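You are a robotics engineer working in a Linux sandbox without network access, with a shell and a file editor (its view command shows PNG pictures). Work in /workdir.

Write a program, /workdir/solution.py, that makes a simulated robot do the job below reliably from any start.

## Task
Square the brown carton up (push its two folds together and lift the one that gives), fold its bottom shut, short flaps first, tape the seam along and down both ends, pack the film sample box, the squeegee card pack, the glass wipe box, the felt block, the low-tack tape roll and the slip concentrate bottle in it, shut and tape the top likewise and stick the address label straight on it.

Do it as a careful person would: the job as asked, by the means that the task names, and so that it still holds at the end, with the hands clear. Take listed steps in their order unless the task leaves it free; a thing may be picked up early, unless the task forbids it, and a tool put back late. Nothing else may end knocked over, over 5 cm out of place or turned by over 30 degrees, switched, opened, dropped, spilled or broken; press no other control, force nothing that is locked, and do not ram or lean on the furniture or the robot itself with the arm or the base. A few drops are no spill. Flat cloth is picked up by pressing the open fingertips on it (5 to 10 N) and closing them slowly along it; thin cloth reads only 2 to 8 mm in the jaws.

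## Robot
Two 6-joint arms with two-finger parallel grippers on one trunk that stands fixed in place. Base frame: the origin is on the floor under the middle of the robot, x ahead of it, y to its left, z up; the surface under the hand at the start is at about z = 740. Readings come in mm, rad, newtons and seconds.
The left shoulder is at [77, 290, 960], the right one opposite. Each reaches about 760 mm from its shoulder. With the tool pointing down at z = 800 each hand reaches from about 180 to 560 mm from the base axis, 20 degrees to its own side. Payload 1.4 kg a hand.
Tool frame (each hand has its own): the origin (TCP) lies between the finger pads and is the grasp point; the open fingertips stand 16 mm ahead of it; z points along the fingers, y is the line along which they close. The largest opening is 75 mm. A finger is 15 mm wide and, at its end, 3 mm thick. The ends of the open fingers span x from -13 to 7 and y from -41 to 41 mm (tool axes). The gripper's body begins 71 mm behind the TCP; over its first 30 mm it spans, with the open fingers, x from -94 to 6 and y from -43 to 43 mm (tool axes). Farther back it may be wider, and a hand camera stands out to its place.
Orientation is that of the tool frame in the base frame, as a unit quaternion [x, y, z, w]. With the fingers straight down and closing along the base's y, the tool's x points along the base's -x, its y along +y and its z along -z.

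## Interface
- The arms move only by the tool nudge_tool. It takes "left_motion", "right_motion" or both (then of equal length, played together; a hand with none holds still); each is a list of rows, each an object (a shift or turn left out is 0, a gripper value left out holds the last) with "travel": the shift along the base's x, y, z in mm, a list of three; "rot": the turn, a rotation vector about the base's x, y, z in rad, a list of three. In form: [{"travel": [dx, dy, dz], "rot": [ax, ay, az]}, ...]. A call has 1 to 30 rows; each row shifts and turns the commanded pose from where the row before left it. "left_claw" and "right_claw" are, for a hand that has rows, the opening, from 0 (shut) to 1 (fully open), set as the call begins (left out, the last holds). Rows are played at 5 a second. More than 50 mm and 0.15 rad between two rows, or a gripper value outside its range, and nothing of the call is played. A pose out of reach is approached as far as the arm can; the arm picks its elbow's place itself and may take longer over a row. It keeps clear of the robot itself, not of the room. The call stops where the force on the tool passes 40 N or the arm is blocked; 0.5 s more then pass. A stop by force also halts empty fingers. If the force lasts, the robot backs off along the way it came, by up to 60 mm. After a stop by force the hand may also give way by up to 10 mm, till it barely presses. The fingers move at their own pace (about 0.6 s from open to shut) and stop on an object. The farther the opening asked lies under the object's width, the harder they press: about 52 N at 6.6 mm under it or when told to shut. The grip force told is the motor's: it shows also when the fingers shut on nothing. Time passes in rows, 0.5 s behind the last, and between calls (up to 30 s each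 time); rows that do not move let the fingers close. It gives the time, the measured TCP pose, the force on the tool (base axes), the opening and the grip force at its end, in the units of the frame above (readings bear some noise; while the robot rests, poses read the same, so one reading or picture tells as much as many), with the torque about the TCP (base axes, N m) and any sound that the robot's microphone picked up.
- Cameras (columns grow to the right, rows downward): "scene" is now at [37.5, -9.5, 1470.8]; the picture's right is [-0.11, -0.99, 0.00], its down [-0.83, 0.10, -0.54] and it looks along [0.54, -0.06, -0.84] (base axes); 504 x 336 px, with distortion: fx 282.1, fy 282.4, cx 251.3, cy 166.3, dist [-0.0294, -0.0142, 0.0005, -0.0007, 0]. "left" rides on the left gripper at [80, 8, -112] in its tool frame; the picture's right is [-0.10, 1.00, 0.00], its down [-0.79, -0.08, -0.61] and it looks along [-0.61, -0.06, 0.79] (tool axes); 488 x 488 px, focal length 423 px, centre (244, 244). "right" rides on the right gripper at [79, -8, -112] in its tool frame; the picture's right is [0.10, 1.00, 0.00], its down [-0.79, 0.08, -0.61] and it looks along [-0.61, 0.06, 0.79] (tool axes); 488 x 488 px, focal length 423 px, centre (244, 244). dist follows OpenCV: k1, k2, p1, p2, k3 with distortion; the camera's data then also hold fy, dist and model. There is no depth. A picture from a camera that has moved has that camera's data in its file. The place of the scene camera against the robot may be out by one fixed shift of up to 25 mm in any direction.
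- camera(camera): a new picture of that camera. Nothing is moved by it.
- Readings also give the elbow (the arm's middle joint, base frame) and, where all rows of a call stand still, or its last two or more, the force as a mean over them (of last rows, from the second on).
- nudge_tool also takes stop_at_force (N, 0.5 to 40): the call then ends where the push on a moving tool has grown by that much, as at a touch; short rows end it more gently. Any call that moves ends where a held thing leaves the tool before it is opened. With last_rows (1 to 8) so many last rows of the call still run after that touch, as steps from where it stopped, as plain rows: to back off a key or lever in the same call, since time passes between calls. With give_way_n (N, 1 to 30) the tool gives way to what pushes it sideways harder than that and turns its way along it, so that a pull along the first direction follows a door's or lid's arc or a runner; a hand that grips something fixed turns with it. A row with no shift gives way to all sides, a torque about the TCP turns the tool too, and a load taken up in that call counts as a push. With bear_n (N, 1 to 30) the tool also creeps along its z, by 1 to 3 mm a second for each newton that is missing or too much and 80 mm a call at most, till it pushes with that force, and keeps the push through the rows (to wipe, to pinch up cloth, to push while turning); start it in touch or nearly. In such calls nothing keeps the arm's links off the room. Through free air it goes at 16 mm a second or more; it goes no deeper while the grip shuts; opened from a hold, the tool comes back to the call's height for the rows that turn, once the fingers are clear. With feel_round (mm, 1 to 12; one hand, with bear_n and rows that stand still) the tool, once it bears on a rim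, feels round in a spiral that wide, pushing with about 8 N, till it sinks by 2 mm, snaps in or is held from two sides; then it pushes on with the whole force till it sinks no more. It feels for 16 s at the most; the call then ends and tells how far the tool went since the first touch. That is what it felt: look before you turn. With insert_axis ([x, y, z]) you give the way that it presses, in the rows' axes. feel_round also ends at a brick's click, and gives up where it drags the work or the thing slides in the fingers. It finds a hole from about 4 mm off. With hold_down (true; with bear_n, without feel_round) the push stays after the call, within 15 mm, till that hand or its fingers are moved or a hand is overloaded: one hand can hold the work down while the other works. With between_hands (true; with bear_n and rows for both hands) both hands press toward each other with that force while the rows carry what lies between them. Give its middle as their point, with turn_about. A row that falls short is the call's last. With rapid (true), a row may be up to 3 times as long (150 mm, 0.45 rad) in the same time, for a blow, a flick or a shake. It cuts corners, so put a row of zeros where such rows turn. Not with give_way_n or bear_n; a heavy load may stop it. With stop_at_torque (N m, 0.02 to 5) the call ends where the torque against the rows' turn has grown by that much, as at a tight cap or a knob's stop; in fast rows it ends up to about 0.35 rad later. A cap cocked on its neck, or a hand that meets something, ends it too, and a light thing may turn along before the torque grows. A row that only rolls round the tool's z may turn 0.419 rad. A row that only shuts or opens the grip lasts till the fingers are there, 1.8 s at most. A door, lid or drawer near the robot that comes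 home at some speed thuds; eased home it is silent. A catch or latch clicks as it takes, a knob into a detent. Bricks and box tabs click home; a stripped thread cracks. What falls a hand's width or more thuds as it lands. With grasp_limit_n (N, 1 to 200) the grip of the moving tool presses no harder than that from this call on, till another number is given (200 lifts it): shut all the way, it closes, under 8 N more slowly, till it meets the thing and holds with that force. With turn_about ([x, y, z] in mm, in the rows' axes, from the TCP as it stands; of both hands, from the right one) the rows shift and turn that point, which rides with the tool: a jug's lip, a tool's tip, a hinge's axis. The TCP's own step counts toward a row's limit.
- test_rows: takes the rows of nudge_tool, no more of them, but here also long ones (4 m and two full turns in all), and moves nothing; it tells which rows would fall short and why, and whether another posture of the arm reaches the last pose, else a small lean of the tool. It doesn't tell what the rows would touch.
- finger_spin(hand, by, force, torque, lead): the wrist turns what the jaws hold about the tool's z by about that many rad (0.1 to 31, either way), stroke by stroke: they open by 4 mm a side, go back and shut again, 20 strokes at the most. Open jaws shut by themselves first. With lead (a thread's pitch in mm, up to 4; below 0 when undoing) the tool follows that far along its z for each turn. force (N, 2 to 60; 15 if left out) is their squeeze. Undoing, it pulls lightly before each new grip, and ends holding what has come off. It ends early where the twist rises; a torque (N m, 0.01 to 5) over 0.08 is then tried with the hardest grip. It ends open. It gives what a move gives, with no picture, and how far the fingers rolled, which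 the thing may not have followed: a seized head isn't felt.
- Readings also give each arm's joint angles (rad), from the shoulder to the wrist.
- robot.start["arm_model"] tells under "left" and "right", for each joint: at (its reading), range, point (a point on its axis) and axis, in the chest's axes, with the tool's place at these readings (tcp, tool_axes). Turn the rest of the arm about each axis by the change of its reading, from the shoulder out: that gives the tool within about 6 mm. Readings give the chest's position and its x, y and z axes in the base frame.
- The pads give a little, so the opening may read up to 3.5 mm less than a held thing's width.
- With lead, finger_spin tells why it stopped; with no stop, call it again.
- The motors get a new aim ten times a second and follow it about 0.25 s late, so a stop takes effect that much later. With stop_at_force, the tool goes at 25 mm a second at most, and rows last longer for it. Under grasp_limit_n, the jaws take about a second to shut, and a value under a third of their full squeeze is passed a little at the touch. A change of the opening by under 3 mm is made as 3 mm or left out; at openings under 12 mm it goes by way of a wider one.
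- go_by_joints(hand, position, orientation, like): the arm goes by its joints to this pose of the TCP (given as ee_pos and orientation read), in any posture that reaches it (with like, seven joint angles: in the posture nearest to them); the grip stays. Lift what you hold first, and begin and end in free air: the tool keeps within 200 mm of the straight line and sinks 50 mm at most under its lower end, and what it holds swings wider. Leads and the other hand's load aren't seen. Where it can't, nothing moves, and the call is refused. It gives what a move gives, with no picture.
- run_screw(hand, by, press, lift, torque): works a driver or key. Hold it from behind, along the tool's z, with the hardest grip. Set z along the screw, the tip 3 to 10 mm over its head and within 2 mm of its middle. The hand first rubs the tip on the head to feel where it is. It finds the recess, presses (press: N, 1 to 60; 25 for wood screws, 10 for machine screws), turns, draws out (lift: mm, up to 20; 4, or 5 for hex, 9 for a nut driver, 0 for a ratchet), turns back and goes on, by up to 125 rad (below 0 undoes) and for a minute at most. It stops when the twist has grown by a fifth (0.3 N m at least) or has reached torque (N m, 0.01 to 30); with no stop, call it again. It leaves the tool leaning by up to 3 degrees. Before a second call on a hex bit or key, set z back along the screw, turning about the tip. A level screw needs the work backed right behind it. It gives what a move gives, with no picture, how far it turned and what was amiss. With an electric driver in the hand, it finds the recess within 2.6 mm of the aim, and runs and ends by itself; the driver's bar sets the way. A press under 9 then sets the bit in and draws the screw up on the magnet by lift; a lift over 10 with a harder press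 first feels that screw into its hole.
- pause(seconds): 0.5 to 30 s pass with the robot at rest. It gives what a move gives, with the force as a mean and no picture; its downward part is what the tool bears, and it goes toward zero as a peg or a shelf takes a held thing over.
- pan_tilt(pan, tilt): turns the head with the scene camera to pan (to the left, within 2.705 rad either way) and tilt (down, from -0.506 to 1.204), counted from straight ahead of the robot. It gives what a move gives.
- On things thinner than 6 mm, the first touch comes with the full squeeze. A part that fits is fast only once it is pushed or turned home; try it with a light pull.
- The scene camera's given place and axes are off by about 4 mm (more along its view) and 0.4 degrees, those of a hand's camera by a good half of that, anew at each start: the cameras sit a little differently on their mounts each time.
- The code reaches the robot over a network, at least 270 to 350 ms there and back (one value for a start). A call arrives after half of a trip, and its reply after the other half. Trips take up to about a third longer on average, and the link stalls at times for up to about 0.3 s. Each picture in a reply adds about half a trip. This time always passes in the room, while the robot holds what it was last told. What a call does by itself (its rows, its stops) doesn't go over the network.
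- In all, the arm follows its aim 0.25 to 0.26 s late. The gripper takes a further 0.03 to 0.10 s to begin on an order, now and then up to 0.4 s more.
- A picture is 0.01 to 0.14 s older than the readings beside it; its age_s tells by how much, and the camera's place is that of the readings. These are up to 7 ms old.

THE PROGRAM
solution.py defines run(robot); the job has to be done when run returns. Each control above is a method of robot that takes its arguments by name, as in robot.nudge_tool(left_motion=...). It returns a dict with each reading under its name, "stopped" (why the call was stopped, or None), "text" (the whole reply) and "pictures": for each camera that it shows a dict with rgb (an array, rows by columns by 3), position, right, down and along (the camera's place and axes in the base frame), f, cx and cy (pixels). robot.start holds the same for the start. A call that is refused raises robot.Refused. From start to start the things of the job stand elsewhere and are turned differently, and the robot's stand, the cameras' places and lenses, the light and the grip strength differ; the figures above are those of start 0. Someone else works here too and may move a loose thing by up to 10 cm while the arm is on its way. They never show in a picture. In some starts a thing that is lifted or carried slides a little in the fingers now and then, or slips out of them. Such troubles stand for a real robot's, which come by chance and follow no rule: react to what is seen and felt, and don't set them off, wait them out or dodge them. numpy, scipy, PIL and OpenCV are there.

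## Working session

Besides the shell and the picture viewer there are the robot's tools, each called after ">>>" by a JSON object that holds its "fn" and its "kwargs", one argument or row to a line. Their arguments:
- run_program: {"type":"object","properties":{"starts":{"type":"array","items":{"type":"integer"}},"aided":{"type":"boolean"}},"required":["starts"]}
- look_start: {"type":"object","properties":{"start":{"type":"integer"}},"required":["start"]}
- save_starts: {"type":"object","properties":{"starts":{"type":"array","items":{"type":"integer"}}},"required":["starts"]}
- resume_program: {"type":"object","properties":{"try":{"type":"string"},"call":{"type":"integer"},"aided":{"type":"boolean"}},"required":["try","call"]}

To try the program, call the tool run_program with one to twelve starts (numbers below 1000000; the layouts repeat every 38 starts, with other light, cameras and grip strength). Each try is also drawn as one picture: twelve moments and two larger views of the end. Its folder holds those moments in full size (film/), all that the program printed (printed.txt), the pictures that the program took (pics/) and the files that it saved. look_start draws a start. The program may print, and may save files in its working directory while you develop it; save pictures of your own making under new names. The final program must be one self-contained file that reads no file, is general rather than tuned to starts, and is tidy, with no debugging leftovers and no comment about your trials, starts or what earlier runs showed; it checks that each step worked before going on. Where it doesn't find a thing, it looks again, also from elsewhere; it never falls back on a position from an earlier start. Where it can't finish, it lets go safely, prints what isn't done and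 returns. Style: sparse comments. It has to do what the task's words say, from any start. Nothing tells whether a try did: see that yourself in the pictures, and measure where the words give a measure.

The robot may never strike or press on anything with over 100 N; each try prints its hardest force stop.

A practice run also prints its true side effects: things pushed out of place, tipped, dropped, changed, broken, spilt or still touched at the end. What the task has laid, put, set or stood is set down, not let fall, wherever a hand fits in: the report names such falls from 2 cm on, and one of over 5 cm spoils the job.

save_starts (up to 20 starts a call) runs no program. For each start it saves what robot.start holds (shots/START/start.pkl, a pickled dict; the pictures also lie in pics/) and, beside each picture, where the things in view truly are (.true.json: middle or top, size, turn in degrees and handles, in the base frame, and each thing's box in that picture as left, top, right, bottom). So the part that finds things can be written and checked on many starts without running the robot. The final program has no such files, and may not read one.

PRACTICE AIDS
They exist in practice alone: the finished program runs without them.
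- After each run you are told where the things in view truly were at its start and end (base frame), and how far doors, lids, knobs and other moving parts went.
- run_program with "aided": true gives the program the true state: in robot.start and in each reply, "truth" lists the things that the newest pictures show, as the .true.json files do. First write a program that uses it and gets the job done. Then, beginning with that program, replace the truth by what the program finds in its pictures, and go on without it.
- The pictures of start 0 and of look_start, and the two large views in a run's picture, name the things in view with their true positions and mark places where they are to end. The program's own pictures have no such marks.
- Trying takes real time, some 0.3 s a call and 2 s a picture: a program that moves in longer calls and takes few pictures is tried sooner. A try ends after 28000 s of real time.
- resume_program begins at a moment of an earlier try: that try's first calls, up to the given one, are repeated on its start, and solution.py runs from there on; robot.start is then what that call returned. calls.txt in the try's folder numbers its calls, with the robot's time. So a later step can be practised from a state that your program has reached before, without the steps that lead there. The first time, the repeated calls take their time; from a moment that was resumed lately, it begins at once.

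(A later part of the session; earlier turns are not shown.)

View /workdir/runs/104_start195/film.png

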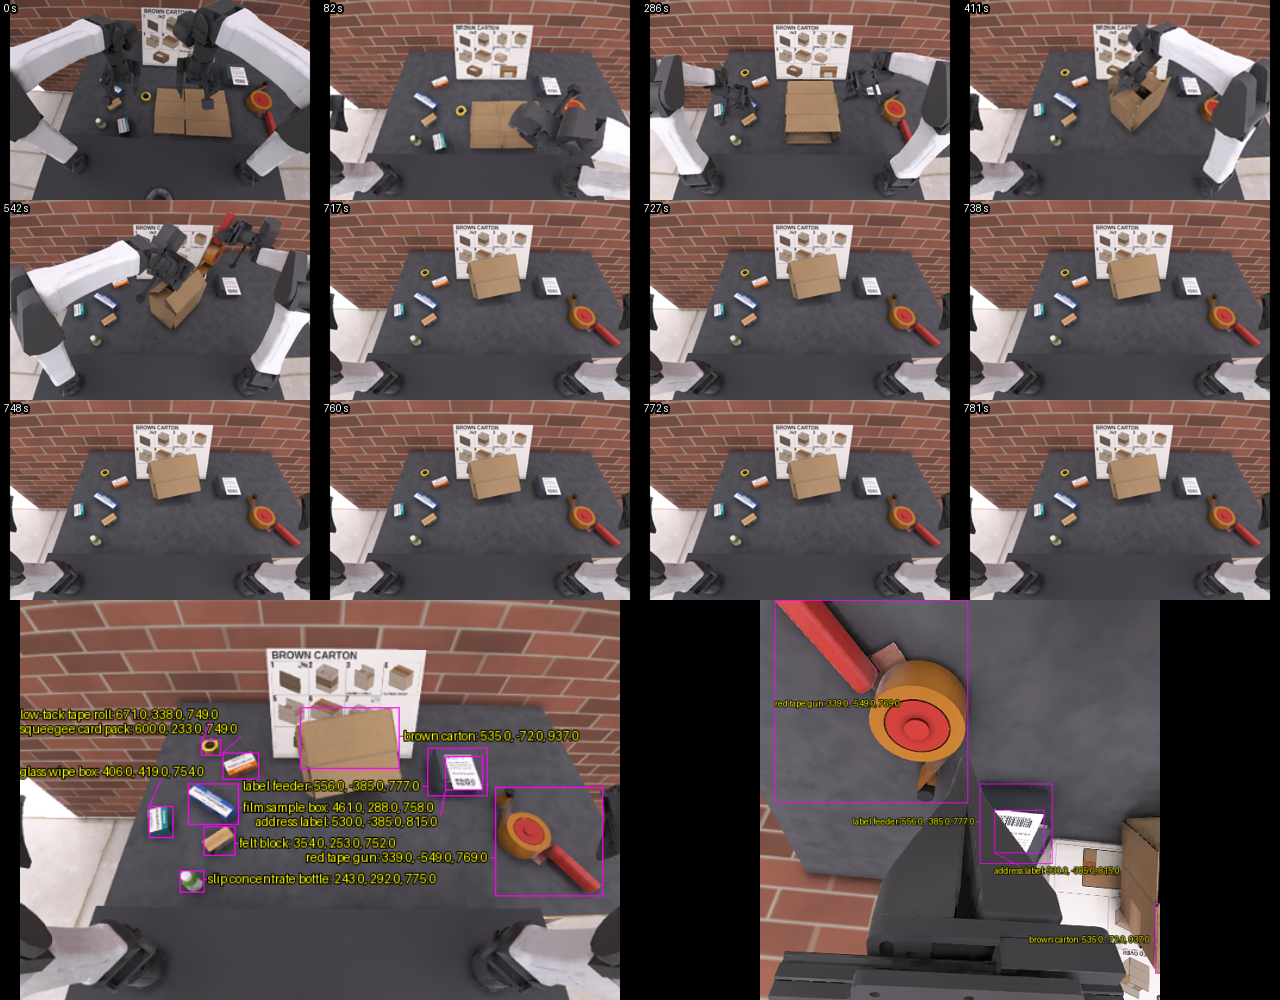

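```bash
cd /workdir; export OMP_NUM_THREADS=1; grep -n "poster\|spots\|tape spot\|gauge" runs/104_start195/log.txt | head; cat src/plan.py; for r in runs/101_* runs/104_*; do echo $r $(grep -m1 poster $r/log.txt | cut -c1-30) ; grep -A9 "choose lay the carton" $r/log.txt | grep "survey\|tips" | cut -c1-75 | head -5; done
```

```text
1:   poster [654.82, -69.79, -0.01, 0.51, 427.15, 307.42]
3:   poster [639.33, -75.23, -0.01, 0.51, 422.46, 304.05]
14:   spots [390. -90. -90.] [425. -85. 138.] [385.4  45.7 142. ]


# ---------------------------------------------------------------- laying out the work

def standing(x, y, yaw, end):
    """The square carton on the table with one end up; with the top up its bottom is shut."""
    box = Carton(level(x, y, yaw) @ pose(R=rot(EY, math.pi * (end == 'bottom'))), math.pi / 2)
    box.flaps.update({(wall, 'bottom'): math.pi / 2 * (end == 'top') for wall in RIM})
    return box.settled()


def lazy_best(rough, exact, most=60):
    """The best of (bound, item) options by a costly score that never exceeds the bound."""
    best = (-1e3, None)
    for bound, item in sorted(rough, key=lambda o: -o[0])[:most]:
        if bound > best[0]:
            best = max(best, (exact(bound, item), item), key=rating)
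    return best


class Planning:
    @contextlib.contextmanager
    def supposing(self, box, without=(), gun=False):
        """Plan as if the carton stood elsewhere and the named things were gone, or the gun in the hand."""
        b, arm = self.bot, self.bot.arm['right']
        kept = self.box, b.solids, arm.holds
        self.box, arm.holds = box, gun_balls(WORK_GRIP) if gun else arm.holds
        b.solids = {**{name: group for name, group in b.solids.items() if name not in without}, 'carton': box.solids()}
        try:
            yield
        finally:
            self.box, b.solids, arm.holds = kept

    def on_table(self, points):
        return min((points[:, :2] - np.maximum(self.bounds[0], (200, -900))).min(), (self.bounds[1] - points[:, :2]).min()) - 10

    def standing_room(self, box, overhang):
        points = beads(box.solids(), 50)[:, :3]
        fixed = [solid for name in ('poster', 'feeder') for solid in self.bot.solids.get(name, [])]
        return min(distances(points, fixed).min() - 25, self.on_table(points) + overhang, 25)

    def choose_spots(self):
        """Choose where the carton is to stand for folding and taping, and where for packing."""
        b, loose = self.bot, ['gun'] + [good.name for good in self.goods]

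        def toll(spot):
            return 0.07 * norm((spot - (425, -85, rad(138))) * (1, 1, 250))

        def roughly(spot):
            with self.supposing(standing(*spot, 'top'), loose, gun=True):
                room = b.merit('right', self.tape_path(self.seam('top')), skip=['arm', 'carton'], opening=22)
                return min(room, self.standing_room(self.box, 40), 18) - toll(spot), spot

        def thoroughly(bound, spot):
            with self.supposing(standing(*spot, 'top'), loose, gun=True):
                S = self.seam('top')
                room = min(max(way[0] for way in self.side_hold(S)) + 8, b.merit('left', [self.seam_hold(S, 80)], skip=['arm', 'carton']))
            with self.supposing(standing(*spot, 'top'), loose):
                for wall in SHORT if room > -10 else []:
                    room = min(room, max(way[0] for way in self.soles(wall, 'top', SIDES, [0])) + 14)
            return min(bound, room - toll(spot))
        spots = [vec(x, y, rad(a)) for x in range(405, 526, 20) for y in range(-145, 40, 20) for a in (126, 132, 138, 144, 151)]
        self.tape_spot, = self.choose([lazy_best(map(roughly, spots), thoroughly)], 'tape the carton here', -15)

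        def packing():
            for reach, bearing in itertools.product((413, 435, 455), np.radians(range(-44, -14, 3))):
                spot = vec(60 + reach * math.cos(bearing), 300 + reach * math.sin(bearing), bearing + math.pi)
                room = min(self.standing_room(standing(*spot, 'top'), 75), 15)
                yield room - 0.3 * abs(deg(bearing) + 39) - 0.15 * max(0, spot[1] + 430 - self.bounds[1, 1]) - 0.05 * (reach - 413), spot
        self.pack_spot, = self.choose(packing(), 'pack the carton here', -40)
        self.flat_goal = self.flat_spot(loose[1:])
        print('   spots', self.flat_goal * (1, 1, 57.3), self.tape_spot * (1, 1, 57.3), self.pack_spot * (1, 1, 57.3)) #DEV

    def work_zone(self):
        """Balls that fill the room which the carton and the hands have yet to sweep."""
        boxes, stations, balls = [standing(*self.pack_spot, 'top')], [self.tape_spot], []
        if self.box.shear < rad(70):
            here, F = place_of(self.box.pose), self.ground(lying(*self.flat_goal).pose)
            boxes += [lying(*(here + t * self.flat_change(self.flat_goal))) for t in np.linspace(0, 1, 5)] + [lying_on(F, a) for a in (90, 140)]
            stations.append(F[:3, 3])
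            for h, T in (('left', prop(8, 25)), ('left', prop(8, 40)), ('left', shifted(prop(8, 40), (-35, 0, 12))), ('right', raiser(16, 2))):
                balls.append(placed(F @ T, hand_balls(h, 0)))
        if 'top' not in self.done and self.upper_end() != 'top':
            boxes += [standing(*(self.tape_spot + t * (self.pack_spot - self.tape_spot)), 'top') for t in (0.3, 0.6)]
            balls.append([(*spot[:2], TABLE + 50, 160) for spot in np.linspace(stations[0], stations[-1], 4)])
        return np.concatenate(balls + [beads(box.solids(), 30) for box in boxes])

    def off_work(self, solids):
        return (distances(self.zone[:, :3], solids) - self.zone[:, 3]).min() - 12

    def within_reach(self, good):
        """Whether the left hand could get at a good with the carton standing ready to be packed, and no worse than now."""
        with self.without_goods():
            graspable = self.best_grip(good)[0] > -4
            with self.supposing(standing(*self.pack_spot, 'top')):
                return self.best_grip(good)[0] > -3 or not graspable and any(way[0] > -1 for way in self.drags(good))

    def clear_table(self):
        """Move those goods aside that lie in the carton's way, or that the left hand could not get at later."""
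        failed, fine = collections.Counter(), set()
        for _ in range(24):
            self.zone, amiss = self.work_zone(), []
            for good in self.waiting():
                if failed[good.name] < 3 and good.pose.tobytes() not in fine:
                    if self.off_work([good.solid()]) > 0 and self.within_reach(good):
                        fine.add(good.pose.tobytes())
                    else:
                        amiss.append((min(self.best_grip(good)[0], 0) + 0.02 * good.pose[1, 3] - 100 * failed[good.name], good))
            if not amiss:
                return
            good = max(amiss, key=rating)[1]
            print('   clearing', good.name, good.pose[:2, 3]) #DEV
            try:
                if failed[good.name] == 1:
                    self.drag(good, aside=True)
                else:
                    self.shift_good(good)
            except Trouble as why:
                print('   clearing failed:', why) #DEV
                self.hands_off()
                self.take_stock()
                failed[good.name] += 1
runs/101_start152 poster [737.25, -102.2, -0.
survey v65 798s 0.93 0.99 79 at 421,-101,866 y-41 sh88
   tips [ 1  0 -1] [6 3 7] 813s nobox  | l e1,0,-3 F-5,8,0 r e6,3,3 F9,-6,0
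survey v66 817s 0.94 0.99 78 at 471,-82,818 y-55 sh88
survey v66 817s 0.60 0.95 37 at 429,-94,866 y-55 sh88
survey v66 817s 0.94 0.99 78 at 471,-82,818 y-55 sh88
runs/101_start155 poster [725.03, 144.95, -0.
runs/101_start159 poster [657.38, -119.92, -0
survey v65 766s 0.91 0.98 75 at 422,-101,865 y-43 sh89
   tips [3 1 2] [-1 -1  4] 779s nobox  | l e3,2,0 F-6,10,0 r e-1,0,3 F5,-9,
survey v66 784s 0.92 0.99 82 at 465,-91,818 y-59 sh89
survey v66 784s 0.63 0.97 32 at 427,-110,865 y-59 sh89
survey v66 784s 0.92 0.99 82 at 465,-91,818 y-59 sh89
runs/101_start167 poster [743.01, 18.68, -0.0
survey v55 578s 0.93 0.99 80 at 405,-109,866 y-44 sh89
   tips [-4 -1  0] [-1  1  6] 593s nobox  | l e-4,-1,-1 F-6,9,-1 r e0,1,5 F
survey v56 597s 0.95 0.99 82 at 454,-97,818 y-61 sh89
survey v56 597s 0.67 0.97 39 at 416,-114,866 y-63 sh89
survey v56 597s 0.95 0.99 82 at 454,-97,818 y-61 sh89
runs/101_start168 poster [867.56, -92.05, 0.0
survey v74 900s 0.91 0.97 78 at 467,-88,866 y-47 sh88
   tips [ 0 -2  7] [-2  0  5] 915s nobox  | l e0,-2,7 F-5,10,1 r e-2,0,5 F3
survey v75 919s 0.93 0.97 86 at 505,-82,818 y-63 sh88
survey v75 919s 0.68 0.96 42 at 464,-99,866 y-62 sh89
survey v75 919s 0.93 0.97 86 at 505,-82,818 y-63 sh88
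runs/101_start169 poster [827.56, 80.76, 0.08
survey v56 625s 0.88 1.00 75 at 423,-99,866 y-44 sh89
   tips [2 1 4] [ 0  0 -1] 641s nobox  | l e3,2,3 F-6,11,3 r e0,0,0 F6,-8,0
survey v57 645s 0.91 1.00 74 at 464,-93,818 y-59 sh89
survey v57 645s 0.70 0.98 35 at 427,-113,866 y-60 sh89
survey v57 645s 0.91 1.00 74 at 464,-93,818 y-59 sh89
runs/101_start170 poster [698.77, 26.31, -0.0
survey v60 680s 0.84 0.99 74 at 447,-47,866 y-35 sh89
   tips [6 0 2] [5 2 6] 693s nobox  | l e7,1,0 F-4,10,1 r e5,2,5 F5,-8,0 
survey v61 697s 0.91 0.99 100 at 505,-46,818 y-67 sh89
survey v61 697s 0.29 0.94 0 at 464,-61,865 y-55 sh89
survey v61 697s 0.91 0.99 100 at 505,-46,818 y-67 sh89
runs/101_start171 poster [731.99, 105.81, -0.
survey v58 685s 0.92 0.99 77 at 424,-101,866 y-41 sh89
   tips [-2 -2  2] [4 1 6] 698s nobox  | l e-2,-2,1 F-6,8,0 r e4,2,6 F6,-8,
survey v59 702s 0.95 0.98 82 at 474,-84,818 y-57 sh88
survey v59 702s 0.60 0.96 34 at 432,-97,866 y-60 sh89
survey v59 702s 0.95 0.98 82 at 474,-84,818 y-57 sh88
runs/101_start172 poster [675.19, -75.52, -0.
survey v58 676s 0.87 0.99 76 at 439,-96,866 y-43 sh89
   tips [-1 -7  5] [ 5 -3  6] 691s nobox  | l e-1,-6,5 F-6,8,1 r e5,-3,6 F4
survey v59 695s 0.62 0.97 31 at 561,-45,818 y-57 sh89
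survey v59 695s 0.83 0.99 81 at 519,-65,866 y-56 sh89
survey v59 695s 0.62 0.97 31 at 561,-45,818 y-57 sh89
runs/101_start173 poster [663.37, -69.42, -0.
survey v69 852s 0.87 0.99 86 at 427,-88,866 y-40 sh89
   tips [-1 -3  8] [-1  0  2] 867s nobox  | l e-2,-4,7 F-6,8,0 r e-1,0,2 F7
survey v70 871s 0.94 0.98 89 at 463,-77,818 y-55 sh89
survey v70 871s 0.64 0.97 32 at 429,-99,866 y-56 sh89
survey v70 871s 0.94 0.98 89 at 463,-77,818 y-55 sh89
runs/101_start174 poster [795.67, -135.83, 0.
survey v64 752s 0.91 0.99 62 at 444,-105,866 y-40 sh89
   tips [13  1  9] [ 2 -2  8] 767s nobox  | l e13,1,7 F-3,11,3 r e2,-1,5 F2
survey v65 771s 0.95 0.99 83 at 502,-114,818 y-72 sh89
survey v65 771s 0.55 0.96 39 at 452,-125,866 y-67 sh89
survey v65 771s 0.95 0.99 83 at 502,-114,818 y-72 sh89
runs/101_start185 poster [717.96, -6.25, -0.0
survey v69 738s 0.91 0.98 75 at 429,-98,866 y-43 sh88
   tips [ 1 -8  3] [12  0 19] 752s nobox  | l e2,-7,3 F-4,6,-1 r e13,0,19 F
survey v70 756s 0.90 0.99 84 at 522,-70,818 y-68 sh88
survey v70 756s 0.67 0.97 35 at 479,-84,866 y-67 sh88
survey v70 756s 0.90 0.99 84 at 522,-70,818 y-68 sh88
runs/104_start191 poster [793.89, 35.7, -0.01
survey v60 683s 0.88 0.99 81 at 425,-93,866 y-44 sh89
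   tips [-10  -6  -6] [5 3 8] 698s nobox  | l e-9,-5,-6 F-4,4,-3 r e5,3,9 F
survey v61 702s 0.91 0.98 90 at 467,-82,818 y-60 sh89
survey v61 702s 0.66 0.97 44 at 430,-102,866 y-60 sh89
survey v61 702s 0.91 0.98 90 at 467,-82,818 y-60 sh89
runs/104_start192 poster [751.28, -6.4, -0.01
survey v64 754s 0.93 0.99 82 at 422,-91,866 y-40 sh89
   tips [ 3 -3 12] [10  0 22] 769s nobox  | l e4,-3,9 F-7,11,4 r e11,1,22 F
survey v65 772s 0.96 0.99 88 at 463,-83,818 y-55 sh89
survey v65 772s 0.61 0.96 29 at 428,-106,866 y-56 sh89
survey v65 772s 0.96 0.99 88 at 463,-83,818 y-55 sh89
runs/104_start194 poster [736.93, -54.68, 0.0
survey v70 796s 0.93 0.99 83 at 426,-85,866 y-44 sh89
   tips [ 7 -1  8] [13  2 24] 810s nobox  | l e8,0,8 F-7,13,5 r e14,2,23 F5
survey v71 814s 0.95 0.98 83 at 488,-68,818 y-62 sh89
survey v71 814s 0.69 0.96 40 at 448,-86,866 y-61 sh89
survey v71 814s 0.95 0.98 83 at 488,-68,818 y-62 sh89
runs/104_start195 poster [654.82, -69.79, -0.
survey v58 670s 0.89 0.99 74 at 443,-90,866 y-43 sh90
   tips [ 0 -1  4] [ 1 -1  3] 684s nobox  | l e0,-2,3 F-5,8,0 r e2,0,2 F5,-
survey v59 688s 0.64 0.98 32 at 558,-46,818 y-60 sh90
survey v59 688s 0.79 0.99 75 at 515,-66,866 y-60 sh90
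survey v59 688s 0.64 0.98 32 at 558,-46,818 y-60 sh90
runs/104_start196 poster [614.03, -61.5, 0.06
survey v58 664s 0.88 0.98 71 at 437,-110,866 y-41 sh88
   tips [ 2 -1  2] [ 0 -2  9] 679s nobox  | l e2,0,2 F-6,9,2 r e0,-1,9 F4,-
survey v59 683s 0.86 0.99 72 at 478,-98,818 y-56 sh88
survey v59 683s 0.61 0.97 40 at 440,-120,866 y-55 sh88
survey v59 683s 0.86 0.99 72 at 478,-98,818 y-56 sh88
runs/104_start198 poster [663.39, -80.53, 0.0
survey v59 687s 0.83 0.99 72 at 433,-98,866 y-46 sh88
   tips [ 4 -3 18] [15  2 25] 700s nobox  | l e5,-2,16 F-6,12,4 r e15,3,25 
survey v60 704s 0.88 0.99 72 at 494,-83,818 y-63 sh88
survey v60 704s 0.66 0.97 29 at 455,-102,866 y-63 sh88
survey v60 704s 0.88 0.99 72 at 494,-83,818 y-63 sh88
runs/104_start199 poster [768.22, 130.05, -0.
survey v56 663s 0.94 0.99 77 at 437,-91,866 y-40 sh89
   tips [-5 -2 -4] [4 3 8] 678s nobox  | l e-4,-1,-5 F-6,7,-1 r e4,3,7 F7,-
survey v57 682s 0.95 0.99 81 at 486,-70,818 y-56 sh89
survey v57 682s 0.74 0.97 47 at 449,-90,866 y-55 sh89
survey v57 682s 0.95 0.99 81 at 486,-70,818 y-56 sh89
runs/104_start200 poster [717.42, 36.03, -0.0
survey v69 829s 0.93 0.99 82 at 435,-97,866 y-44 sh89
   tips [-1 -5  8] [ 7  2 14] 844s nobox  | l e0,-4,8 F-5,8,1 r e8,3,14 F7,
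survey v70 848s 0.95 0.99 91 at 497,-77,818 y-61 sh89
survey v70 848s 0.64 0.97 30 at 457,-96,865 y-61 sh89
survey v70 848s 0.95 0.99 91 at 497,-77,818 y-61 sh89
runs/104_start201 poster [730.98, -29.9, 0.06
survey v60 731s 0.89 0.99 78 at 426,-98,866 y-38 sh89
   tips [1 0 4] [ 3  1 10] 745s nobox  | l e2,1,3 F-7,10,2 r e3,1,10 F5,-8,
survey v61 749s 0.93 0.99 80 at 466,-86,818 y-52 sh89
survey v61 749s 0.60 0.96 29 at 433,-108,866 y-53 sh89
survey v61 749s 0.93 0.99 80 at 466,-86,818 y-52 sh89
runs/104_start202 poster [655.02, -8.13, 0.07
survey v60 688s 0.86 0.99 75 at 423,-68,866 y-41 sh90
   tips [ 0 -1  2] [ 1 -1 -1] 703s nobox  | l e0,-1,2 F-6,8,1 r e2,0,-1 F0,
survey v61 707s 0.89 0.99 74 at 464,-58,818 y-56 sh90
survey v61 707s 0.72 0.97 45 at 428,-81,866 y-56 sh90
survey v61 707s 0.89 0.99 74 at 464,-58,818 y-56 sh90
runs/104_start203 poster [706.81, 39.12, 0.03
survey v59 689s 0.94 0.99 81 at 426,-103,866 y-50 sh88
   tips [4 2 6] [1 3 6] 702s nobox  | l e3,1,6 F-5,11,2 r e2,3,6 F4,-9,1 
survey v60 706s 0.96 0.99 84 at 471,-99,818 y-64 sh88
survey v60 706s 0.61 0.96 35 at 429,-111,866 y-66 sh88
survey v60 706s 0.96 0.99 84 at 471,-99,818 y-64 sh88
runs/104_start204 poster [620.97, 36.48, -0.1
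survey v73 782s 0.88 0.99 77 at 426,-87,866 y-42 sh89
   tips [3 0 5] [ 0  0 11] 797s nobox  | l e3,1,5 F-3,11,1 r e0,0,7 F3,-10,
survey v74 801s 0.90 0.99 85 at 480,-94,818 y-72 sh89
survey v74 801s 0.41 0.95 33 at 428,-108,866 y-65 sh89
survey v74 801s 0.90 0.99 85 at 480,-94,818 y-72 sh89
```

```bash
cd /workdir; W=170 tools/lg 104_200 'CK felt block' 'seek' | head -50; grep -n "slip\|thud\|>>" runs/104_start200/log.txt | cut -c1-220 | head -20; sed -n 1,400p src/bot.py | sed -n 95,344p
```

```text
CK felt block 1084s call +505
 shift slip concentrate bottle (32, 0, np.float64(23.666666666666668)) [618.4 105. ] -> [377.6 261. ]
 confirm v98 0.65 0.97 [618. 105. 783.]
 gripped w33.0 1102s nobox | l e-1,2,-5 F1,-1,-1 r e-6,6,0 F0,0,0 
 >> [1105.1] stopped in row 5 (left hand): the held thing left the tool; the commanded pose is now the measured one
slip concentrate bottle: a thing slipped out of the left hand
CK trouble 1105s call +517
survey v100 1114s 0.96 0.84 112 at 379,29,794 y-37 sh89
 poster [707.6, 36.95, -0.04, 0.52, 423.08, 304.11]
 stock v100 slip 1.62 [561 164] 
 shift slip concentrate bottle (20, 0, np.float64(23.666666666666668)) [560.6 163.9] -> [352.8 264. ]
 confirm v101 0.81 0.95 [560. 166. 783.]
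 gripped w33.2 1129s nobox | l e-2,-1,-3 F0,0,-1 r e-2,5,0 F0,0,0 
 >> [1131.7] stopped in row 3 (left hand): the held thing left the tool; the commanded pose is now the measured one
slip concentrate bottle: a thing slipped out of the left hand
CK trouble 1132s call +530
survey v103 1141s 0.96 0.84 113 at 379,29,794 y-37 sh89
 poster [707.58, 36.94, -0.04, 0.52, 423.06, 304.12]
 stock v103 slip 0.00 MISSING 
 shift slip concentrate bottle (20, 0, np.float64(23.666666666666668)) [559.8 165.8] -> [352.8 264. ]
 >> [1147.3] heard: thud, thud
 confirm v104 0.08 0.38 [700. 150. 783.]
survey v106 1153s 0.96 0.84 114 at 379,29,794 y-37 sh89
 poster [707.59, 36.95, -0.04, 0.52, 423.08, 304.11]
 stock v106 slip 0.00 MISSING 
 seek slip concentrate bottle [559.8 165.8]
9:   stock v29 slip  1.66 [618 105] 
40:   >> [264.1] stopped in row 3 (left hand): the force on the tool passed its limit at 40 N (the readings are from after the stop); the commanded pose is now the measured one
44:   >> [270.5] stopped in row 1 (right hand): the held thing left the tool; the commanded pose is now the measured one
52:   stock v38 slip  1.66 [618 105] 
131:   >> [577.1] heard: rip
133:   >> [579.0] heard: rip
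135:   >> [581.5] heard: rip
139:   >> [589.4] heard: rip
141:   >> [592.9] heard: rip
143:   >> [595.8] heard: rip
145:   >> [600.3] heard: rip, rip
147:   >> [612.7] heard: rip, rip, rip
149:   >> [617.2] heard: rip
150:   >> [618.5] heard: rip
155:   >> [631.0] right hand out of reach, approached as far as the arm can: row 9 (row 9: the arm would meet the other arm; short by 4.0 mm and 0.017 rad) / the left forearm leant on something, up to 6 N
156:   >> [632.7] right hand out of reach, approached as far as the arm can: row 4 (row 4: the arm would meet the other arm; short by 4.0 mm and 0.017 rad) / the left forearm leant on something, up to 9 N
160:   >> [634.3] the left forearm leant on something, up to 9 N
161:   >> [636.2] the left forearm leant on something, up to 7 N
162:   >> [637.8] the left forearm leant on something, up to 6 N / heard: snap
163:   >> [645.1] stopped in row 25 (right hand): the arm was blocked; the commanded pose is now the measured one
        return foot @ small(skew[10:16]) @ inv(foot)

    def true(self, reading, skew=None, way=None):
        skew, way = self.skew if skew is None else skew, self.way if way is None else way
        q = solve_arm(self.side, reading)[0]
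        bent = arm_points(self.side, q + self.bent(q, skew, way))[4]
        return self.mount(skew) @ bent @ inv(arm_points(self.side, q)[4]) @ reading

    def joints(self, T):
        """Motor angles that bring the tool truly to T, and their distance from the limits."""
        q, margin = solve_arm(self.side, inv(self.mount(self.skew)) @ T)
        reach = min(q[2] - FORE_BEND - 0.15, margin if q[2] <= FORE_BEND + 1e-6 else 9)
        q = q - self.bent(q, self.skew, self.way)
        return q, float(min((q - LOW).min(), (HIGH - q).min(), reach))

    def reached(self, q):
        return self.true(arm_points(self.side, q)[4])

    def order(self, T, press):
        """The pose to command next, with friction and load allowed for."""
        step = self.joints(T)[0] - self.joints(self.aim)[0]
        self.way = np.clip(self.way + step / rad(0.15), -1, 1)
        self.trim = self.trim * np.exp(-abs(step) / 0.12)
        self.aim, self.press = T, press
        q = self.joints(T)[0]
        lead = np.clip(self.carried(q) / STIFFNESS, -0.43, 0.43)
        if press.any():
            lead *= min(1, 112 / (1 + norm(arm_points(self.side, q - lead)[4][:3, 3] - arm_points(self.side, q)[4][:3, 3])))
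        q = q + LAG * self.way + self.trim - lead
        self.sent = arm_points(self.side, np.clip(q, LOW + 0.012, HIGH - 0.012))[4]
        return self.sent


class Bot:
    """Both arms, moved in true base coordinates."""

    def __init__(self, robot):
        self.robot = robot
        self.last = robot.start
        self.arm = {h: Arm(h, self.reading(h)) for h in SIDES}
        self.solids, self.shroud = {}, []
        self.heard, self.most_rows = '', 26

    def reading(self, h):
        return pose(self.last[h + '_ee_pos'], Rotation.from_quat(self.last[h + '_orientation']).as_matrix())

    def at(self, h):
        return self.arm[h].true(self.reading(h))

    def aim(self, h):
        return self.arm[h].aim

    def width(self, h):
        return self.last[h + '_width']

    def error(self, h):
        return self.at(h)[:3, 3] - self.aim(h)[:3, 3]

    def push(self, h):
        """The outer force on the tool, from how far the joints stand off their aims."""
        arm = self.arm[h]
        q = solve_arm(h, self.reading(h))[0]
        off = (q - solve_arm(h, arm.sent)[0] + LAG * arm.way) * STIFFNESS - arm.carried(q)
        point = apply(self.at(h), arm.contact)
        J = np.column_stack([torques(h, q, point, e) for e in np.eye(3)])
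        noise = LAG * STIFFNESS
        return np.linalg.lstsq(J / noise[:, None], off / noise, rcond=None)[0] - arm.press

    def move(self, left=None, right=None, speed=180.0, spin=0.6, claw=None, rest=0, press=None, least=1, **options):
        """Play lists of poses, both hands in step, with a push for the end or for each pose; returns why it stopped early, or None."""
        paths = {h: [p] if isinstance(p, np.ndarray) else list(p) for h, p in zip(SIDES, (left, right)) if p is not None}
        for h in [*(claw or {}), *(press or {})]:
            paths.setdefault(h, [self.aim(h)])
        tracks, marks = {h: [self.aim(h)] for h in paths}, [0]
        for k in range(max(len(p) for p in paths.values())):
            ends = {h: (tracks[h][-1], p[min(k, len(p) - 1)]) for h, p in paths.items()}
            n = max(max(norm(b[:3, 3] - a[:3, 3]) / speed, norm(rotvec(b @ inv(a))) / spin) for a, b in ends.values())
            n = max(1, math.ceil(5 * n - 1e-6), least)
            marks.append(marks[-1] + n)
            for h, (a, b) in ends.items():
                tracks[h] += [blend(a, b, (i + 1) / n) for i in range(n)]
        for h, t in tracks.items():
            t += [t[-1]] * rest
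            worst = min((self.arm[h].joints(T) for T in t), key=lambda a: a[1]) #DEV
            if worst[1] < -0.01: print('  !! margin', h, round(worst[1], 2), [round(float(a), 2) for a in worst[0]]) #DEV
        count = marks[-1] + rest
        chunk = math.ceil(count / math.ceil(count / self.most_rows))
        for h in tracks:
            pushes = np.vstack([self.arm[h].press, (press or {}).get(h, self.arm[h].press)])
            knots = marks if len(pushes) == len(marks) else [0, marks[-1]]
            tracks[h] = list(zip(tracks[h], np.column_stack([np.interp(range(count + 1), knots, part) for part in pushes.T])))
        for i in range(0, count, chunk):
            stop = self.play({h: t[i:i + chunk + 1] for h, t in tracks.items()}, claw or {}, options)
            if stop:
                return stop
        return None

    def play(self, tracks, claw, options):
        orders = {h: [self.arm[h].sent] + [self.arm[h].order(*step) for step in t[1:]] for h, t in tracks.items()}
        options = {'grasp_limit_n': 200, **options} if claw else options
        while len(next(iter(orders.values()))) > 1:
            fine = {h: o[:1] for h, o in orders.items()}
            for k in range(len(next(iter(orders.values()))) - 1):
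                n = max(max(norm(o[k + 1][:3, 3] - o[k][:3, 3]) / 49.5, norm(rotvec(o[k + 1] @ inv(o[k]))) / 0.149) for o in orders.values())
                n = max(1, math.ceil(n))
                for h, o in orders.items():
                    fine[h] += [blend(o[k], o[k + 1], (i + 1) / n) for i in range(n)]
            call = {h + '_motion': [{'travel': (B[:3, 3] - A[:3, 3]).tolist(), 'rot': rotvec(B @ inv(A)).tolist()}
                                    for A, B in zip(o[:30], o[1:31])] for h, o in fine.items()}
            call.update({h + '_claw': float(np.clip(w / 75.0, 0, 1)) for h, w in claw.items()})
            try:
                self.last = self.robot.nudge_tool(**call, **options)
            except self.robot.Refused as why:
                self.pause(0.5)
                self.last = {**self.last, 'stopped': 'refused: %s' % why}
            for h, w in claw.items():
                self.arm[h].opening = max(w, min(self.width(h), self.arm[h].opening))
            self.heard += ' '.join(re.findall(r'heard: ([^\n]*)', self.last['text']))
            self.log(tracks) #DEV
            stop = self.last['stopped'] or ('out of reach' if 'out of reach' in self.last['text'] else None)
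            if not stop and any(norm(self.push(h)) > 18 + norm(self.last[h + '_contact_force']) for h in SIDES):
                stop = 'the push gave way'
            if not stop:
                orders = {h: o[30:] for h, o in fine.items()}
            elif 'left the tool' in stop:
                lost = [h for h in tracks if self.arm[h].taken and OTHER[h] + ' hand' not in stop]
                if lost:
                    self.arm[lost[0]].release()
                    for h in tracks:
                        self.resync(h)
                    raise Slip('a thing slipped out of the %s hand' % lost[0])
                row = int(re.search(r'row (\d+)', stop)[1])
                orders = {h: [self.reading(h)] + o[min(row, len(o) - 1):] for h, o in fine.items()}
            else:
                for h in SIDES if re.search('blocked|gave way', stop) else tracks:
                    self.resync(h)
                return stop
        return None

    def pause(self, seconds):
        self.last = self.robot.pause(seconds=seconds)

    def resync(self, h):
        arm = self.arm[h]
        arm.sent, arm.way, arm.trim, arm.press = self.reading(h), np.zeros(6), np.zeros(6), np.zeros(3)
        arm.aim = self.at(h)

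    def rebase(self, h):
        """In free air: if the hand is not where it was sent, take its orders to have been those that led to where it is."""
        arm = self.arm[h]
        if norm(self.error(h)) > 6:
            print('   rebase', h, self.error(h)) #DEV
            arm.aim, arm.trim = self.at(h), np.zeros(6)
            arm.order(arm.aim, np.zeros(3))

    def settle(self, *hands, within=1.5, tries=3):
        """In free air: trim the orders till the hands are where they were sent."""
        for _ in range(tries):
            off = [h for h in hands if norm(self.error(h)) > within]
            if not off:
                break
            for h in off:
                arm = self.arm[h]
                arm.trim = np.clip(arm.trim + 0.8 * (arm.joints(arm.aim)[0] - solve_arm(h, self.reading(h))[0]), -0.15, 0.15)
            self.move(**{h: self.aim(h) for h in off})

    def posture(self, h, T=None):
        return solve_arm(h, self.aim(h) if T is None else T)[0]

    def gaps(self, h, Q, skip=(), other=None, opening=None, instead=None):
        """Least distance of an arm from the room and from the other arm, for each posture."""
        mine = centres, radii = self.arm[h].balls(Q, opening, skip)
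        solids = [s for name, group in {**self.solids, **(instead or {})}.items() if name not in skip for s in group]
        gap = (distances(centres, solids) - radii).min(1)
        gap = np.minimum(gap, (distances(centres[:, 2:], BODY) - radii[2:]).min(1) - 5)
        gap = np.minimum(gap, ball_gaps((centres[:, :2], radii[:2]), (centres[:, 9:], radii[9:])))
        if 'table' not in skip:
            gap = np.minimum(gap, (centres[..., 2] - radii).min(1) - TABLE)
        if 'arm' not in skip:
            gap = np.minimum(gap, ball_gaps(mine, self.arm[OTHER[h]].balls(self.posture(OTHER[h]) if other is None else other)) - 5)
        return gap

    def merit(self, h, poses, enough=25.0, **how):
        """How well an arm can take these poses, in mm of clearance; negative where it cannot."""
        solved = [self.arm[h].joints(T) for T in poses]
        slack = min(m for _, m in solved) - 0.03
        if slack < 0:
            return 100 * slack - 100
        return min(float(self.gaps(h, np.array([self.posture(h, T) for T in poses]), **how).min()), 200 * slack, enough)

    def reachable(self, h, T):
        """The pose drawn towards the arm's foot as far as is needed to reach it."""
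        poses = [shifted(T, k * unit(foot(h) - T[:3, 3]) * (1, 1, 0)) for k in range(0, 140, 10)]
        return next((U for U in poses if self.arm[h].joints(U)[1] > 0.03), T)

    def travel(self, left=None, right=None, claw=None, speed=240.0):
        """Go to poses through free air, round whatever is known to stand in the way."""
        goals = {h: T for h, T in zip(SIDES, (left, right)) if T is not None}
        claw = claw or {}
        for h in goals:
            if self.arm[h].joints(self.aim(h))[1] < -0.01:
                self.arm[h].aim = self.at(h)
        ends = {h: (self.posture(h), self.posture(h, T)) for h, T in goals.items()}

        def test(h, other, clear):
            opening = max(self.arm[h].opening, claw.get(h, 0))

            def room(Q):
                centres, radii = self.arm[h].balls(Q, opening)
                return np.array([self.gaps(h, Q, other=other, opening=opening), (distances(centres, self.shroud) - radii).min(1) + 15])
            (a, b), need = ends[h], room(np.array(ends[h])).T[..., None] - 1
            limit = min(0.12, *[(np.minimum(q - LOW, HIGH - q)).min() - 1e-3 for q in ends[h]])

            def free(Q):
                least = np.minimum(*[k + 0.2 * np.linalg.norm((Q - q) * REACH, axis=1) for k, q in zip(need, (a, b))])
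                inside = (np.minimum(Q - LOW, HIGH - Q).min(1) > limit) & (Q[:, 2] > min(0.5, a[2], b[2]) - 1e-3)
                return inside & (room(Q) > np.minimum(clear, least)).all(0)
            return free
        for clear, order in itertools.product((28, 10, 0), itertools.permutations(goals)):
            ways, other = {}, None
            for h in order:
                blocked = self.gaps(h, ends[h][1], skip=[*self.solids, 'table'], other=other)[0] < -3
                ways[h] = None if blocked else find_way(*ends[h], test(h, other, clear))
                other = ends[h][1]
            if all(ways.values()):
                break
        else:
            raise Trouble('no free way for the %s arm' % ' and '.join(goals))
        paths = {h: self.rows_along(h, ways[h], goals[h], speed) for h in order}
        moves = [{h: path} for h, path in paths.items()]
        if len(paths) == 2:
            n = max(map(len, paths.values()))
            both = {h: p + p[-1:] * (n - len(p)) for h, p in paths.items()}
            gaps = ball_gaps(*[self.arm[h].balls(np.array([self.posture(h, T) for T in p])) for h, p in both.items()])
            if gaps.min() > min(50.0, gaps[0] - 1, gaps[-1] - 1):
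                moves = [both]
        for move in moves:
            stop = self.move(**move, claw={h: w for h, w in claw.items() if h in move}, speed=245, spin=0.745)
            if stop:
                raise Trouble('an arm was stopped on its way: ' + stop)

    def rows_along(self, h, way, goal, speed):
        """Poses a row apart along a joint-space path, easing off at its corners."""
        poses = []
        for a, b in zip(way, way[1:]):
            Ts = [arm_points(h, q)[4] for q in np.linspace(a, b, 9)]
            n = 8 * max(max(norm(B[:3, 3] - A[:3, 3]), 300 * norm(rotvec(B @ inv(A)))) for A, B in zip(Ts, Ts[1:])) / (0.17 * speed)
            steps = np.linspace(0, 1, math.ceil(n + 1e-6) + 1)[1:]
            poses += [arm_points(h, a + (b - a) * t)[4] for t in steps]
        return poses[:-1] + [goal]
```

View /workdir/runs/104_start200/film.png

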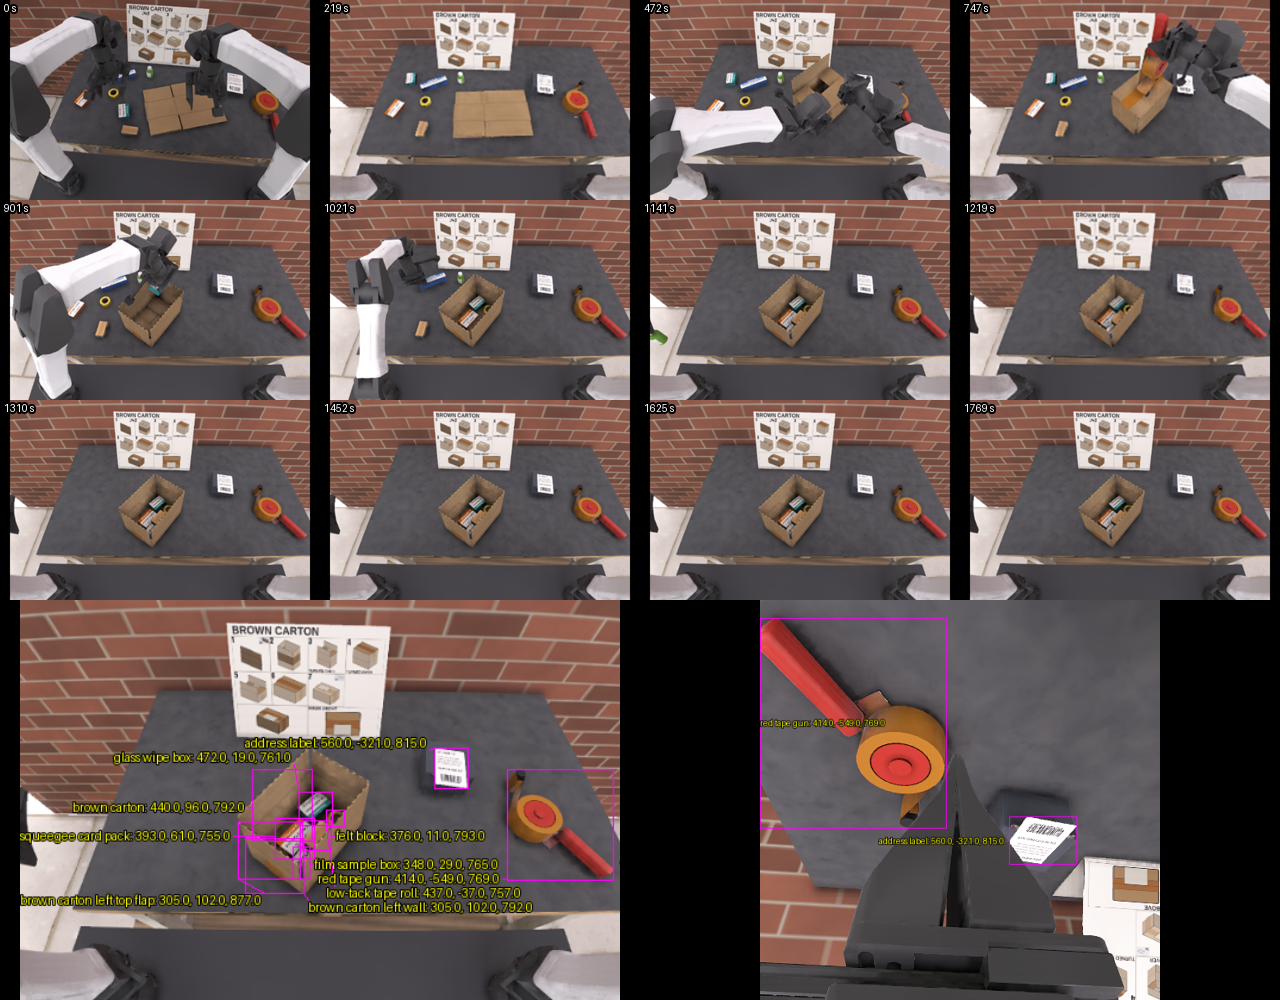

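```bash
cd /workdir; grep -A4 "shift slip" runs/*/log.txt | grep -v "confirm\|survey\|poster\|^--" | sed 's/np.float64//g; s/runs\///; s/\/log.txt//' | cut -c1-130 | grep "shift slip\|gripped\|left the tool" | tail -70; echo; grep -B3 "slipped out" runs/0[6-9]*/log.txt runs/1*/log.txt | grep "left the tool\|slipped" | sed 's/runs\///; s/\/log.txt//' | cut -c1-110 | tail -60
```

```text
100_start77-   gripped w55.6 1055s box 394,53,792 yaw-34 sh90 Fb90 Lb89 Rb89 Ft-3 | l e-22,-5,-12 F2,3,-2 r e-2,1,-1 F0,0,-1 
100_start77:   shift slip concentrate bottle (20, 0, (23.666666666666668)) [571.4 389.3] -> [377.6 261. ]
100_start77-   gripped w55.6 1070s box 394,53,792 yaw-34 sh90 Fb90 Lb89 Rb89 Ft-3 | l e-24,-4,-14 F2,3,-3 r e-2,1,-1 F0,0,-1 
100_start77:   shift slip concentrate bottle (20, 0, (23.666666666666668)) [570.7 393.4] -> [377.6 261. ]
100_start77-   gripped w55.6 1084s box 394,53,792 yaw-34 sh90 Fb90 Lb89 Rb89 Ft-3 | l e-24,-4,-13 F2,3,-2 r e-2,1,-1 F0,0,-1 
100_start77:   shift slip concentrate bottle (20, 0, (23.666666666666668)) [571.3 389.5] -> [377.6 261. ]
100_start77-   gripped w55.6 1099s box 394,53,792 yaw-34 sh90 Fb90 Lb89 Rb89 Ft-3 | l e-24,-4,-12 F2,3,-3 r e-2,1,-1 F0,0,-1 
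100_start77:   shift slip concentrate bottle (20, 0, (23.666666666666668)) [575.4 392.2] -> [377.6 261. ]
100_start77-   gripped w33.0 1145s box 394,53,792 yaw-34 sh90 Fb90 Lb89 Rb89 Ft-3 | l e-1,-1,-1 F0,0,0 r e0,1,-2 F0,0,-1 
100_start78:   shift slip concentrate bottle (0, 0, 24) [334.6 146.7] -> [328.4 474.3]
100_start78-   gripped w33.0 175s box 444,-90,746 yaw-90 z1.00,-0.00,0.00 sh2  | l e-2,1,-1 F0,0,-1 r e1,-1,1 F0,0,1 
100_start80:   shift slip concentrate bottle (20, 0, (23.666666666666668)) [580.7 305.5] -> [352.8 264. ]
100_start80-   gripped w32.9 980s box 388,41,792 yaw-40 sh89 Fb90 Lb89 Rb89 Ft-2 | l e-4,1,-4 F0,0,-1 r e0,1,-2 F0,0,-2 
100_start80-   gripped w32.9 999s box 388,41,792 yaw-40 sh89 Fb90 Lb89 Rb89 Ft-2 | l e-2,0,-2 F0,0,-1 r e0,1,-2 F0,0,-1 
100_start86:   shift slip concentrate bottle (32, 0, (23.666666666666668)) [619.7 108.3] -> [377.6 261. ]
100_start86-   gripped w33.0 1096s box 390,40,792 yaw-38 sh90 Fb90 Lb89 Rb89 Ft-3 | l e-3,0,-6 F0,0,-1 r e-3,-1,0 F-1,0,0 
100_start86-   gripped w33.0 1116s box 390,40,792 yaw-38 sh90 Fb90 Lb89 Rb89 Ft-3 | l e-2,0,-2 F0,0,-1 r e-3,-1,0 F-1,0,0 
100_start87:   shift slip concentrate bottle (42, 0, (23.666666666666668)) [604.9 -14.1] -> [529.4 324.6]
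100_start87-   gripped w33.0 196s box 419,-117,746 yaw-83 z0.99,0.11,0.00 sh2  | l e-3,2,-4 F0,-1,0 r e0,1,1 F0,0,1 
100_start89:   shift slip concentrate bottle (20, 0, (23.666666666666668)) [562.3 121.5] -> [274.1 537.8]
100_start89-   gripped w33.0 174s box 436,-67,746 yaw-56 z0.83,0.55,-0.00 sh2  | l e-4,1,-3 F0,0,0 r e-1,2,-1 F0,0,-1 
100_start90:   shift slip concentrate bottle (20, 0, (23.666666666666668)) [539.9  49.5] -> [347.4 366.4]
100_start90-   gripped w33.1 194s box 358,-156,746 yaw-114 z0.91,-0.40,-0.00 sh2  | l e-3,1,-4 F0,0,-1 r e-3,1,-1 F0,0,-1 
101_start152:   shift slip concentrate bottle (0, 0, 24) [395.4  90.5] -> [324.1 243.9]
101_start152-   gripped w33.0 215s nobox  | l e-1,1,1 F0,0,1 r e2,-2,3 F0,0,2 
101_start159:   shift slip concentrate bottle (56, 0, 42) [245.1 137.3] -> [421.9 223.1]
101_start159-   gripped w33.0 1018s nobox  | l e-3,1,-2 F1,-2,-2 r e-4,0,-3 F0,-1,-3 
101_start167:   shift slip concentrate bottle (42, 0, (23.666666666666668)) [699.9 281.5] -> [402.4 258. ]
101_start167-   gripped w33.0 1005s nobox  | l e-1,0,-1 F0,0,0 r e-4,1,0 F-1,0,0 
101_start167-   gripped w32.9 1030s nobox  | l e-2,-1,-1 F0,-1,-1 r e-4,1,0 F-1,0,0 
101_start168:   shift slip concentrate bottle (0, 0, 24) [504.3  65.2] -> [429.8 287.1]
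101_start168-   gripped w33.0 166s nobox  | l e-3,1,-7 F0,0,-2 r e-1,1,-1 F0,0,0 
101_start170:   shift slip concentrate bottle (20, 0, (23.666666666666668)) [589.9 272.4] -> [352.8 264. ]
101_start170-   gripped w33.1 924s nobox  | l e-2,0,-3 F1,0,-1 r e-6,3,-2 F-1,0,-2 
101_start170-   gripped w33.0 943s nobox  | l e-2,1,-2 F0,0,-2 r e-6,3,-2 F-1,0,-2 
101_start171:   shift slip concentrate bottle (0, 0, 24) [384.2 318.3] -> [327.4 337.6]
101_start171-   gripped w33.1 148s nobox  | l e-2,3,0 F0,0,0 r e0,0,3 F0,0,3 
101_start172:   shift slip concentrate bottle (0, 0, 24) [406.2 120.3] -> [308.5 405.5]
101_start172-   gripped w33.0 157s nobox  | l e-3,-1,-3 F0,0,-1 r e-1,-2,3 F0,0,2 
101_start174:   shift slip concentrate bottle (20, 0, (23.666666666666668)) [560.2 286.4] -> [373.  233.5]
101_start174-   gripped w33.0 1062s nobox  | l e-3,1,-5 F0,0,0 r e-5,-4,3 F-1,-1,2 
101_start174-   gripped w33.0 1083s nobox  | l e-2,1,-1 F0,0,0 r e-5,-4,3 F-1,-1,2 
101_start185:   shift slip concentrate bottle (0, 0, 24) [417.  344.5] -> [275.7 501.2]
101_start185-   gripped w33.0 129s nobox  | l e-3,0,-2 F0,0,-1 r e2,0,0 F0,0,1 
104_start191:   shift slip concentrate bottle (20, 0, (23.666666666666668)) [579.1 393.5] -> [377.6 261. ]
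104_start191-   gripped w33.1 1032s nobox  | l e-3,-1,-5 F1,0,-1 r e-3,3,-2 F0,0,-1 
104_start191-   gripped w33.0 1054s nobox  | l e-2,0,-1 F0,-1,-1 r e-3,3,-2 F0,0,-1 
104_start192:   shift slip concentrate bottle (0, 0, 24) [337.8 147.4] -> [328.  267.1]
104_start192-   gripped w33.0 156s nobox  | l e-1,1,-3 F0,0,-1 r e0,1,0 F0,0,0 
104_start194:   shift slip concentrate bottle (20, 0, (23.666666666666668)) [582.8 306.2] -> [352.8 264. ]
104_start194-   gripped w32.9 1124s nobox  | l e-1,-1,-3 F-1,0,0 r e-1,1,0 F0,0,0 
104_start194-   gripped w32.8 1148s nobox  | l e1,0,-1 F0,1,-1 r e-1,1,0 F0,0,0 
104_start200:   shift slip concentrate bottle (32, 0, (23.666666666666668)) [618.4 105. ] -> [377.6 261. ]
104_start200-   gripped w33.0 1102s nobox  | l e-1,2,-5 F1,-1,-1 r e-6,6,0 F0,0,0 
104_start200-   >> [1105.1] stopped in row 5 (left hand): the held thing left the tool; the commanded pose is now the measured one
104_start200:   shift slip concentrate bottle (20, 0, (23.666666666666668)) [560.6 163.9] -> [352.8 264. ]
104_start200-   gripped w33.2 1129s nobox  | l e-2,-1,-3 F0,0,-1 r e-2,5,0 F0,0,0 
104_start200-   >> [1131.7] stopped in row 3 (left hand): the held thing left the tool; the commanded pose is now the measured one
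104_start200:   shift slip concentrate bottle (20, 0, (23.666666666666668)) [559.8 165.8] -> [352.8 264. ]
104_start200:   shift slip concentrate bottle (20, 0, (23.666666666666668)) [559.8 165.8] -> [352.8 264. ]
104_start200:   shift slip concentrate bottle (20, 0, (23.666666666666668)) [559.8 165.8] -> [352.8 264. ]
104_start200-   gripped w0.0 1468s nobox  | l e-2,1,-4 F0,0,0 r e-1,0,-2 F0,0,-1 
104_start200:   shift slip concentrate bottle (20, 0, (23.666666666666668)) [559.8 165.8] -> [352.8 264. ]
104_start200:   shift slip concentrate bottle (20, 0, (23.666666666666668)) [559.8 165.8] -> [352.8 264. ]
104_start201:   shift slip concentrate bottle (42, 0, (23.666666666666668)) [603.  -16.1] -> [529.4 324.6]
104_start201-   gripped w32.9 215s nobox  | l e-1,1,-2 F0,0,0 r e1,0,-1 F0,0,-1 
104_start203:   shift slip concentrate bottle (20, 0, (23.666666666666668)) [555.5 118.9] -> [504.4 323.3]
104_start203-   gripped w33.0 174s nobox  | l e-3,1,-3 F0,-1,-1 r e-1,3,1 F0,0,1 
104_start204:   shift slip concentrate bottle (20, 0, (23.666666666666668)) [536.   46.2] -> [354.6 425. ]
104_start204-   gripped w33.1 211s nobox  | l e-1,0,-1 F0,0,0 r e-2,-1,-3 F0,0,-2 

069_start40-   >> [760.8] stopped in row 5 (right hand): the held thing left the tool; the commanded pose is n
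069_start40:fold and tape the bottom: a thing slipped out of the right hand
070_start38-   >> [272.2] stopped in row 3 (left hand): the held thing left the tool; the commanded pose is no
070_start38:   clearing failed: a thing slipped out of the left hand
071_start45-   >> [969.4] stopped in row 3 (left hand): the held thing left the tool; the commanded pose is no
071_start45:squeegee card pack: a thing slipped out of the left hand
075_start50-   >> [984.6] stopped in row 3 (left hand): the held thing left the tool; the commanded pose is no
075_start50:squeegee card pack: a thing slipped out of the left hand
079_start62-   >> [855.9] stopped in row 6 (left hand): the held thing left the tool; the commanded pose is no
079_start62:film sample box: a thing slipped out of the left hand
079_start62-   >> [962.5] stopped in row 6 (left hand): the held thing left the tool; the commanded pose is no
079_start62:slip concentrate bottle: a thing slipped out of the left hand
081_start70-   >> [929.9] stopped in row 5 (left hand): the held thing left the tool; the commanded pose is no
081_start70:film sample box: a thing slipped out of the left hand
081_start83-   >> [996.6] stopped in row 5 (left hand): the held thing left the tool; the commanded pose is no
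081_start83:film sample box: a thing slipped out of the left hand
100_start80-   >> [821.5] stopped in row 3 (left hand): the held thing left the tool; the commanded pose is no
100_start80:squeegee card pack: a thing slipped out of the left hand
101_start155-   >> [560.7] stopped in row 9 (right hand): the held thing left the tool; the commanded pose is 
101_start155:fold and tape the bottom: a thing slipped out of the right hand
101_start185-   >> [922.2] stopped in row 3 (left hand): the held thing left the tool; the commanded pose is n
101_start185:film sample box: a thing slipped out of the left hand
103_start155-   >> [991.1] stopped in row 1 (left hand): the held thing left the tool; the commanded pose is n
103_start155:film sample box: a thing slipped out of the left hand
104_start199-   >> [814.2] stopped in row 1 (left hand): the held thing left the tool; the commanded pose is n
104_start199:squeegee card pack: a thing slipped out of the left hand
104_start200-   >> [1105.1] stopped in row 5 (left hand): the held thing left the tool; the commanded pose is 
104_start200:slip concentrate bottle: a thing slipped out of the left hand
104_start200-   >> [1131.7] stopped in row 3 (left hand): the held thing left the tool; the commanded pose is 
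104_start200:slip concentrate bottle: a thing slipped out of the left hand
104_start201-   >> [920.0] stopped in row 3 (left hand): the held thing left the tool; the commanded pose is n
104_start201:film sample box: a thing slipped out of the left hand
104_start201-   >> [1402.9] stopped in row 16 (right hand): the held thing left the tool; the commanded pose i
104_start201:fold and tape the top: a thing slipped out of the right hand
104_start204-   >> [965.5] stopped in row 3 (left hand): the held thing left the tool; the commanded pose is n
104_start204:film sample box: a thing slipped out of the left hand
```

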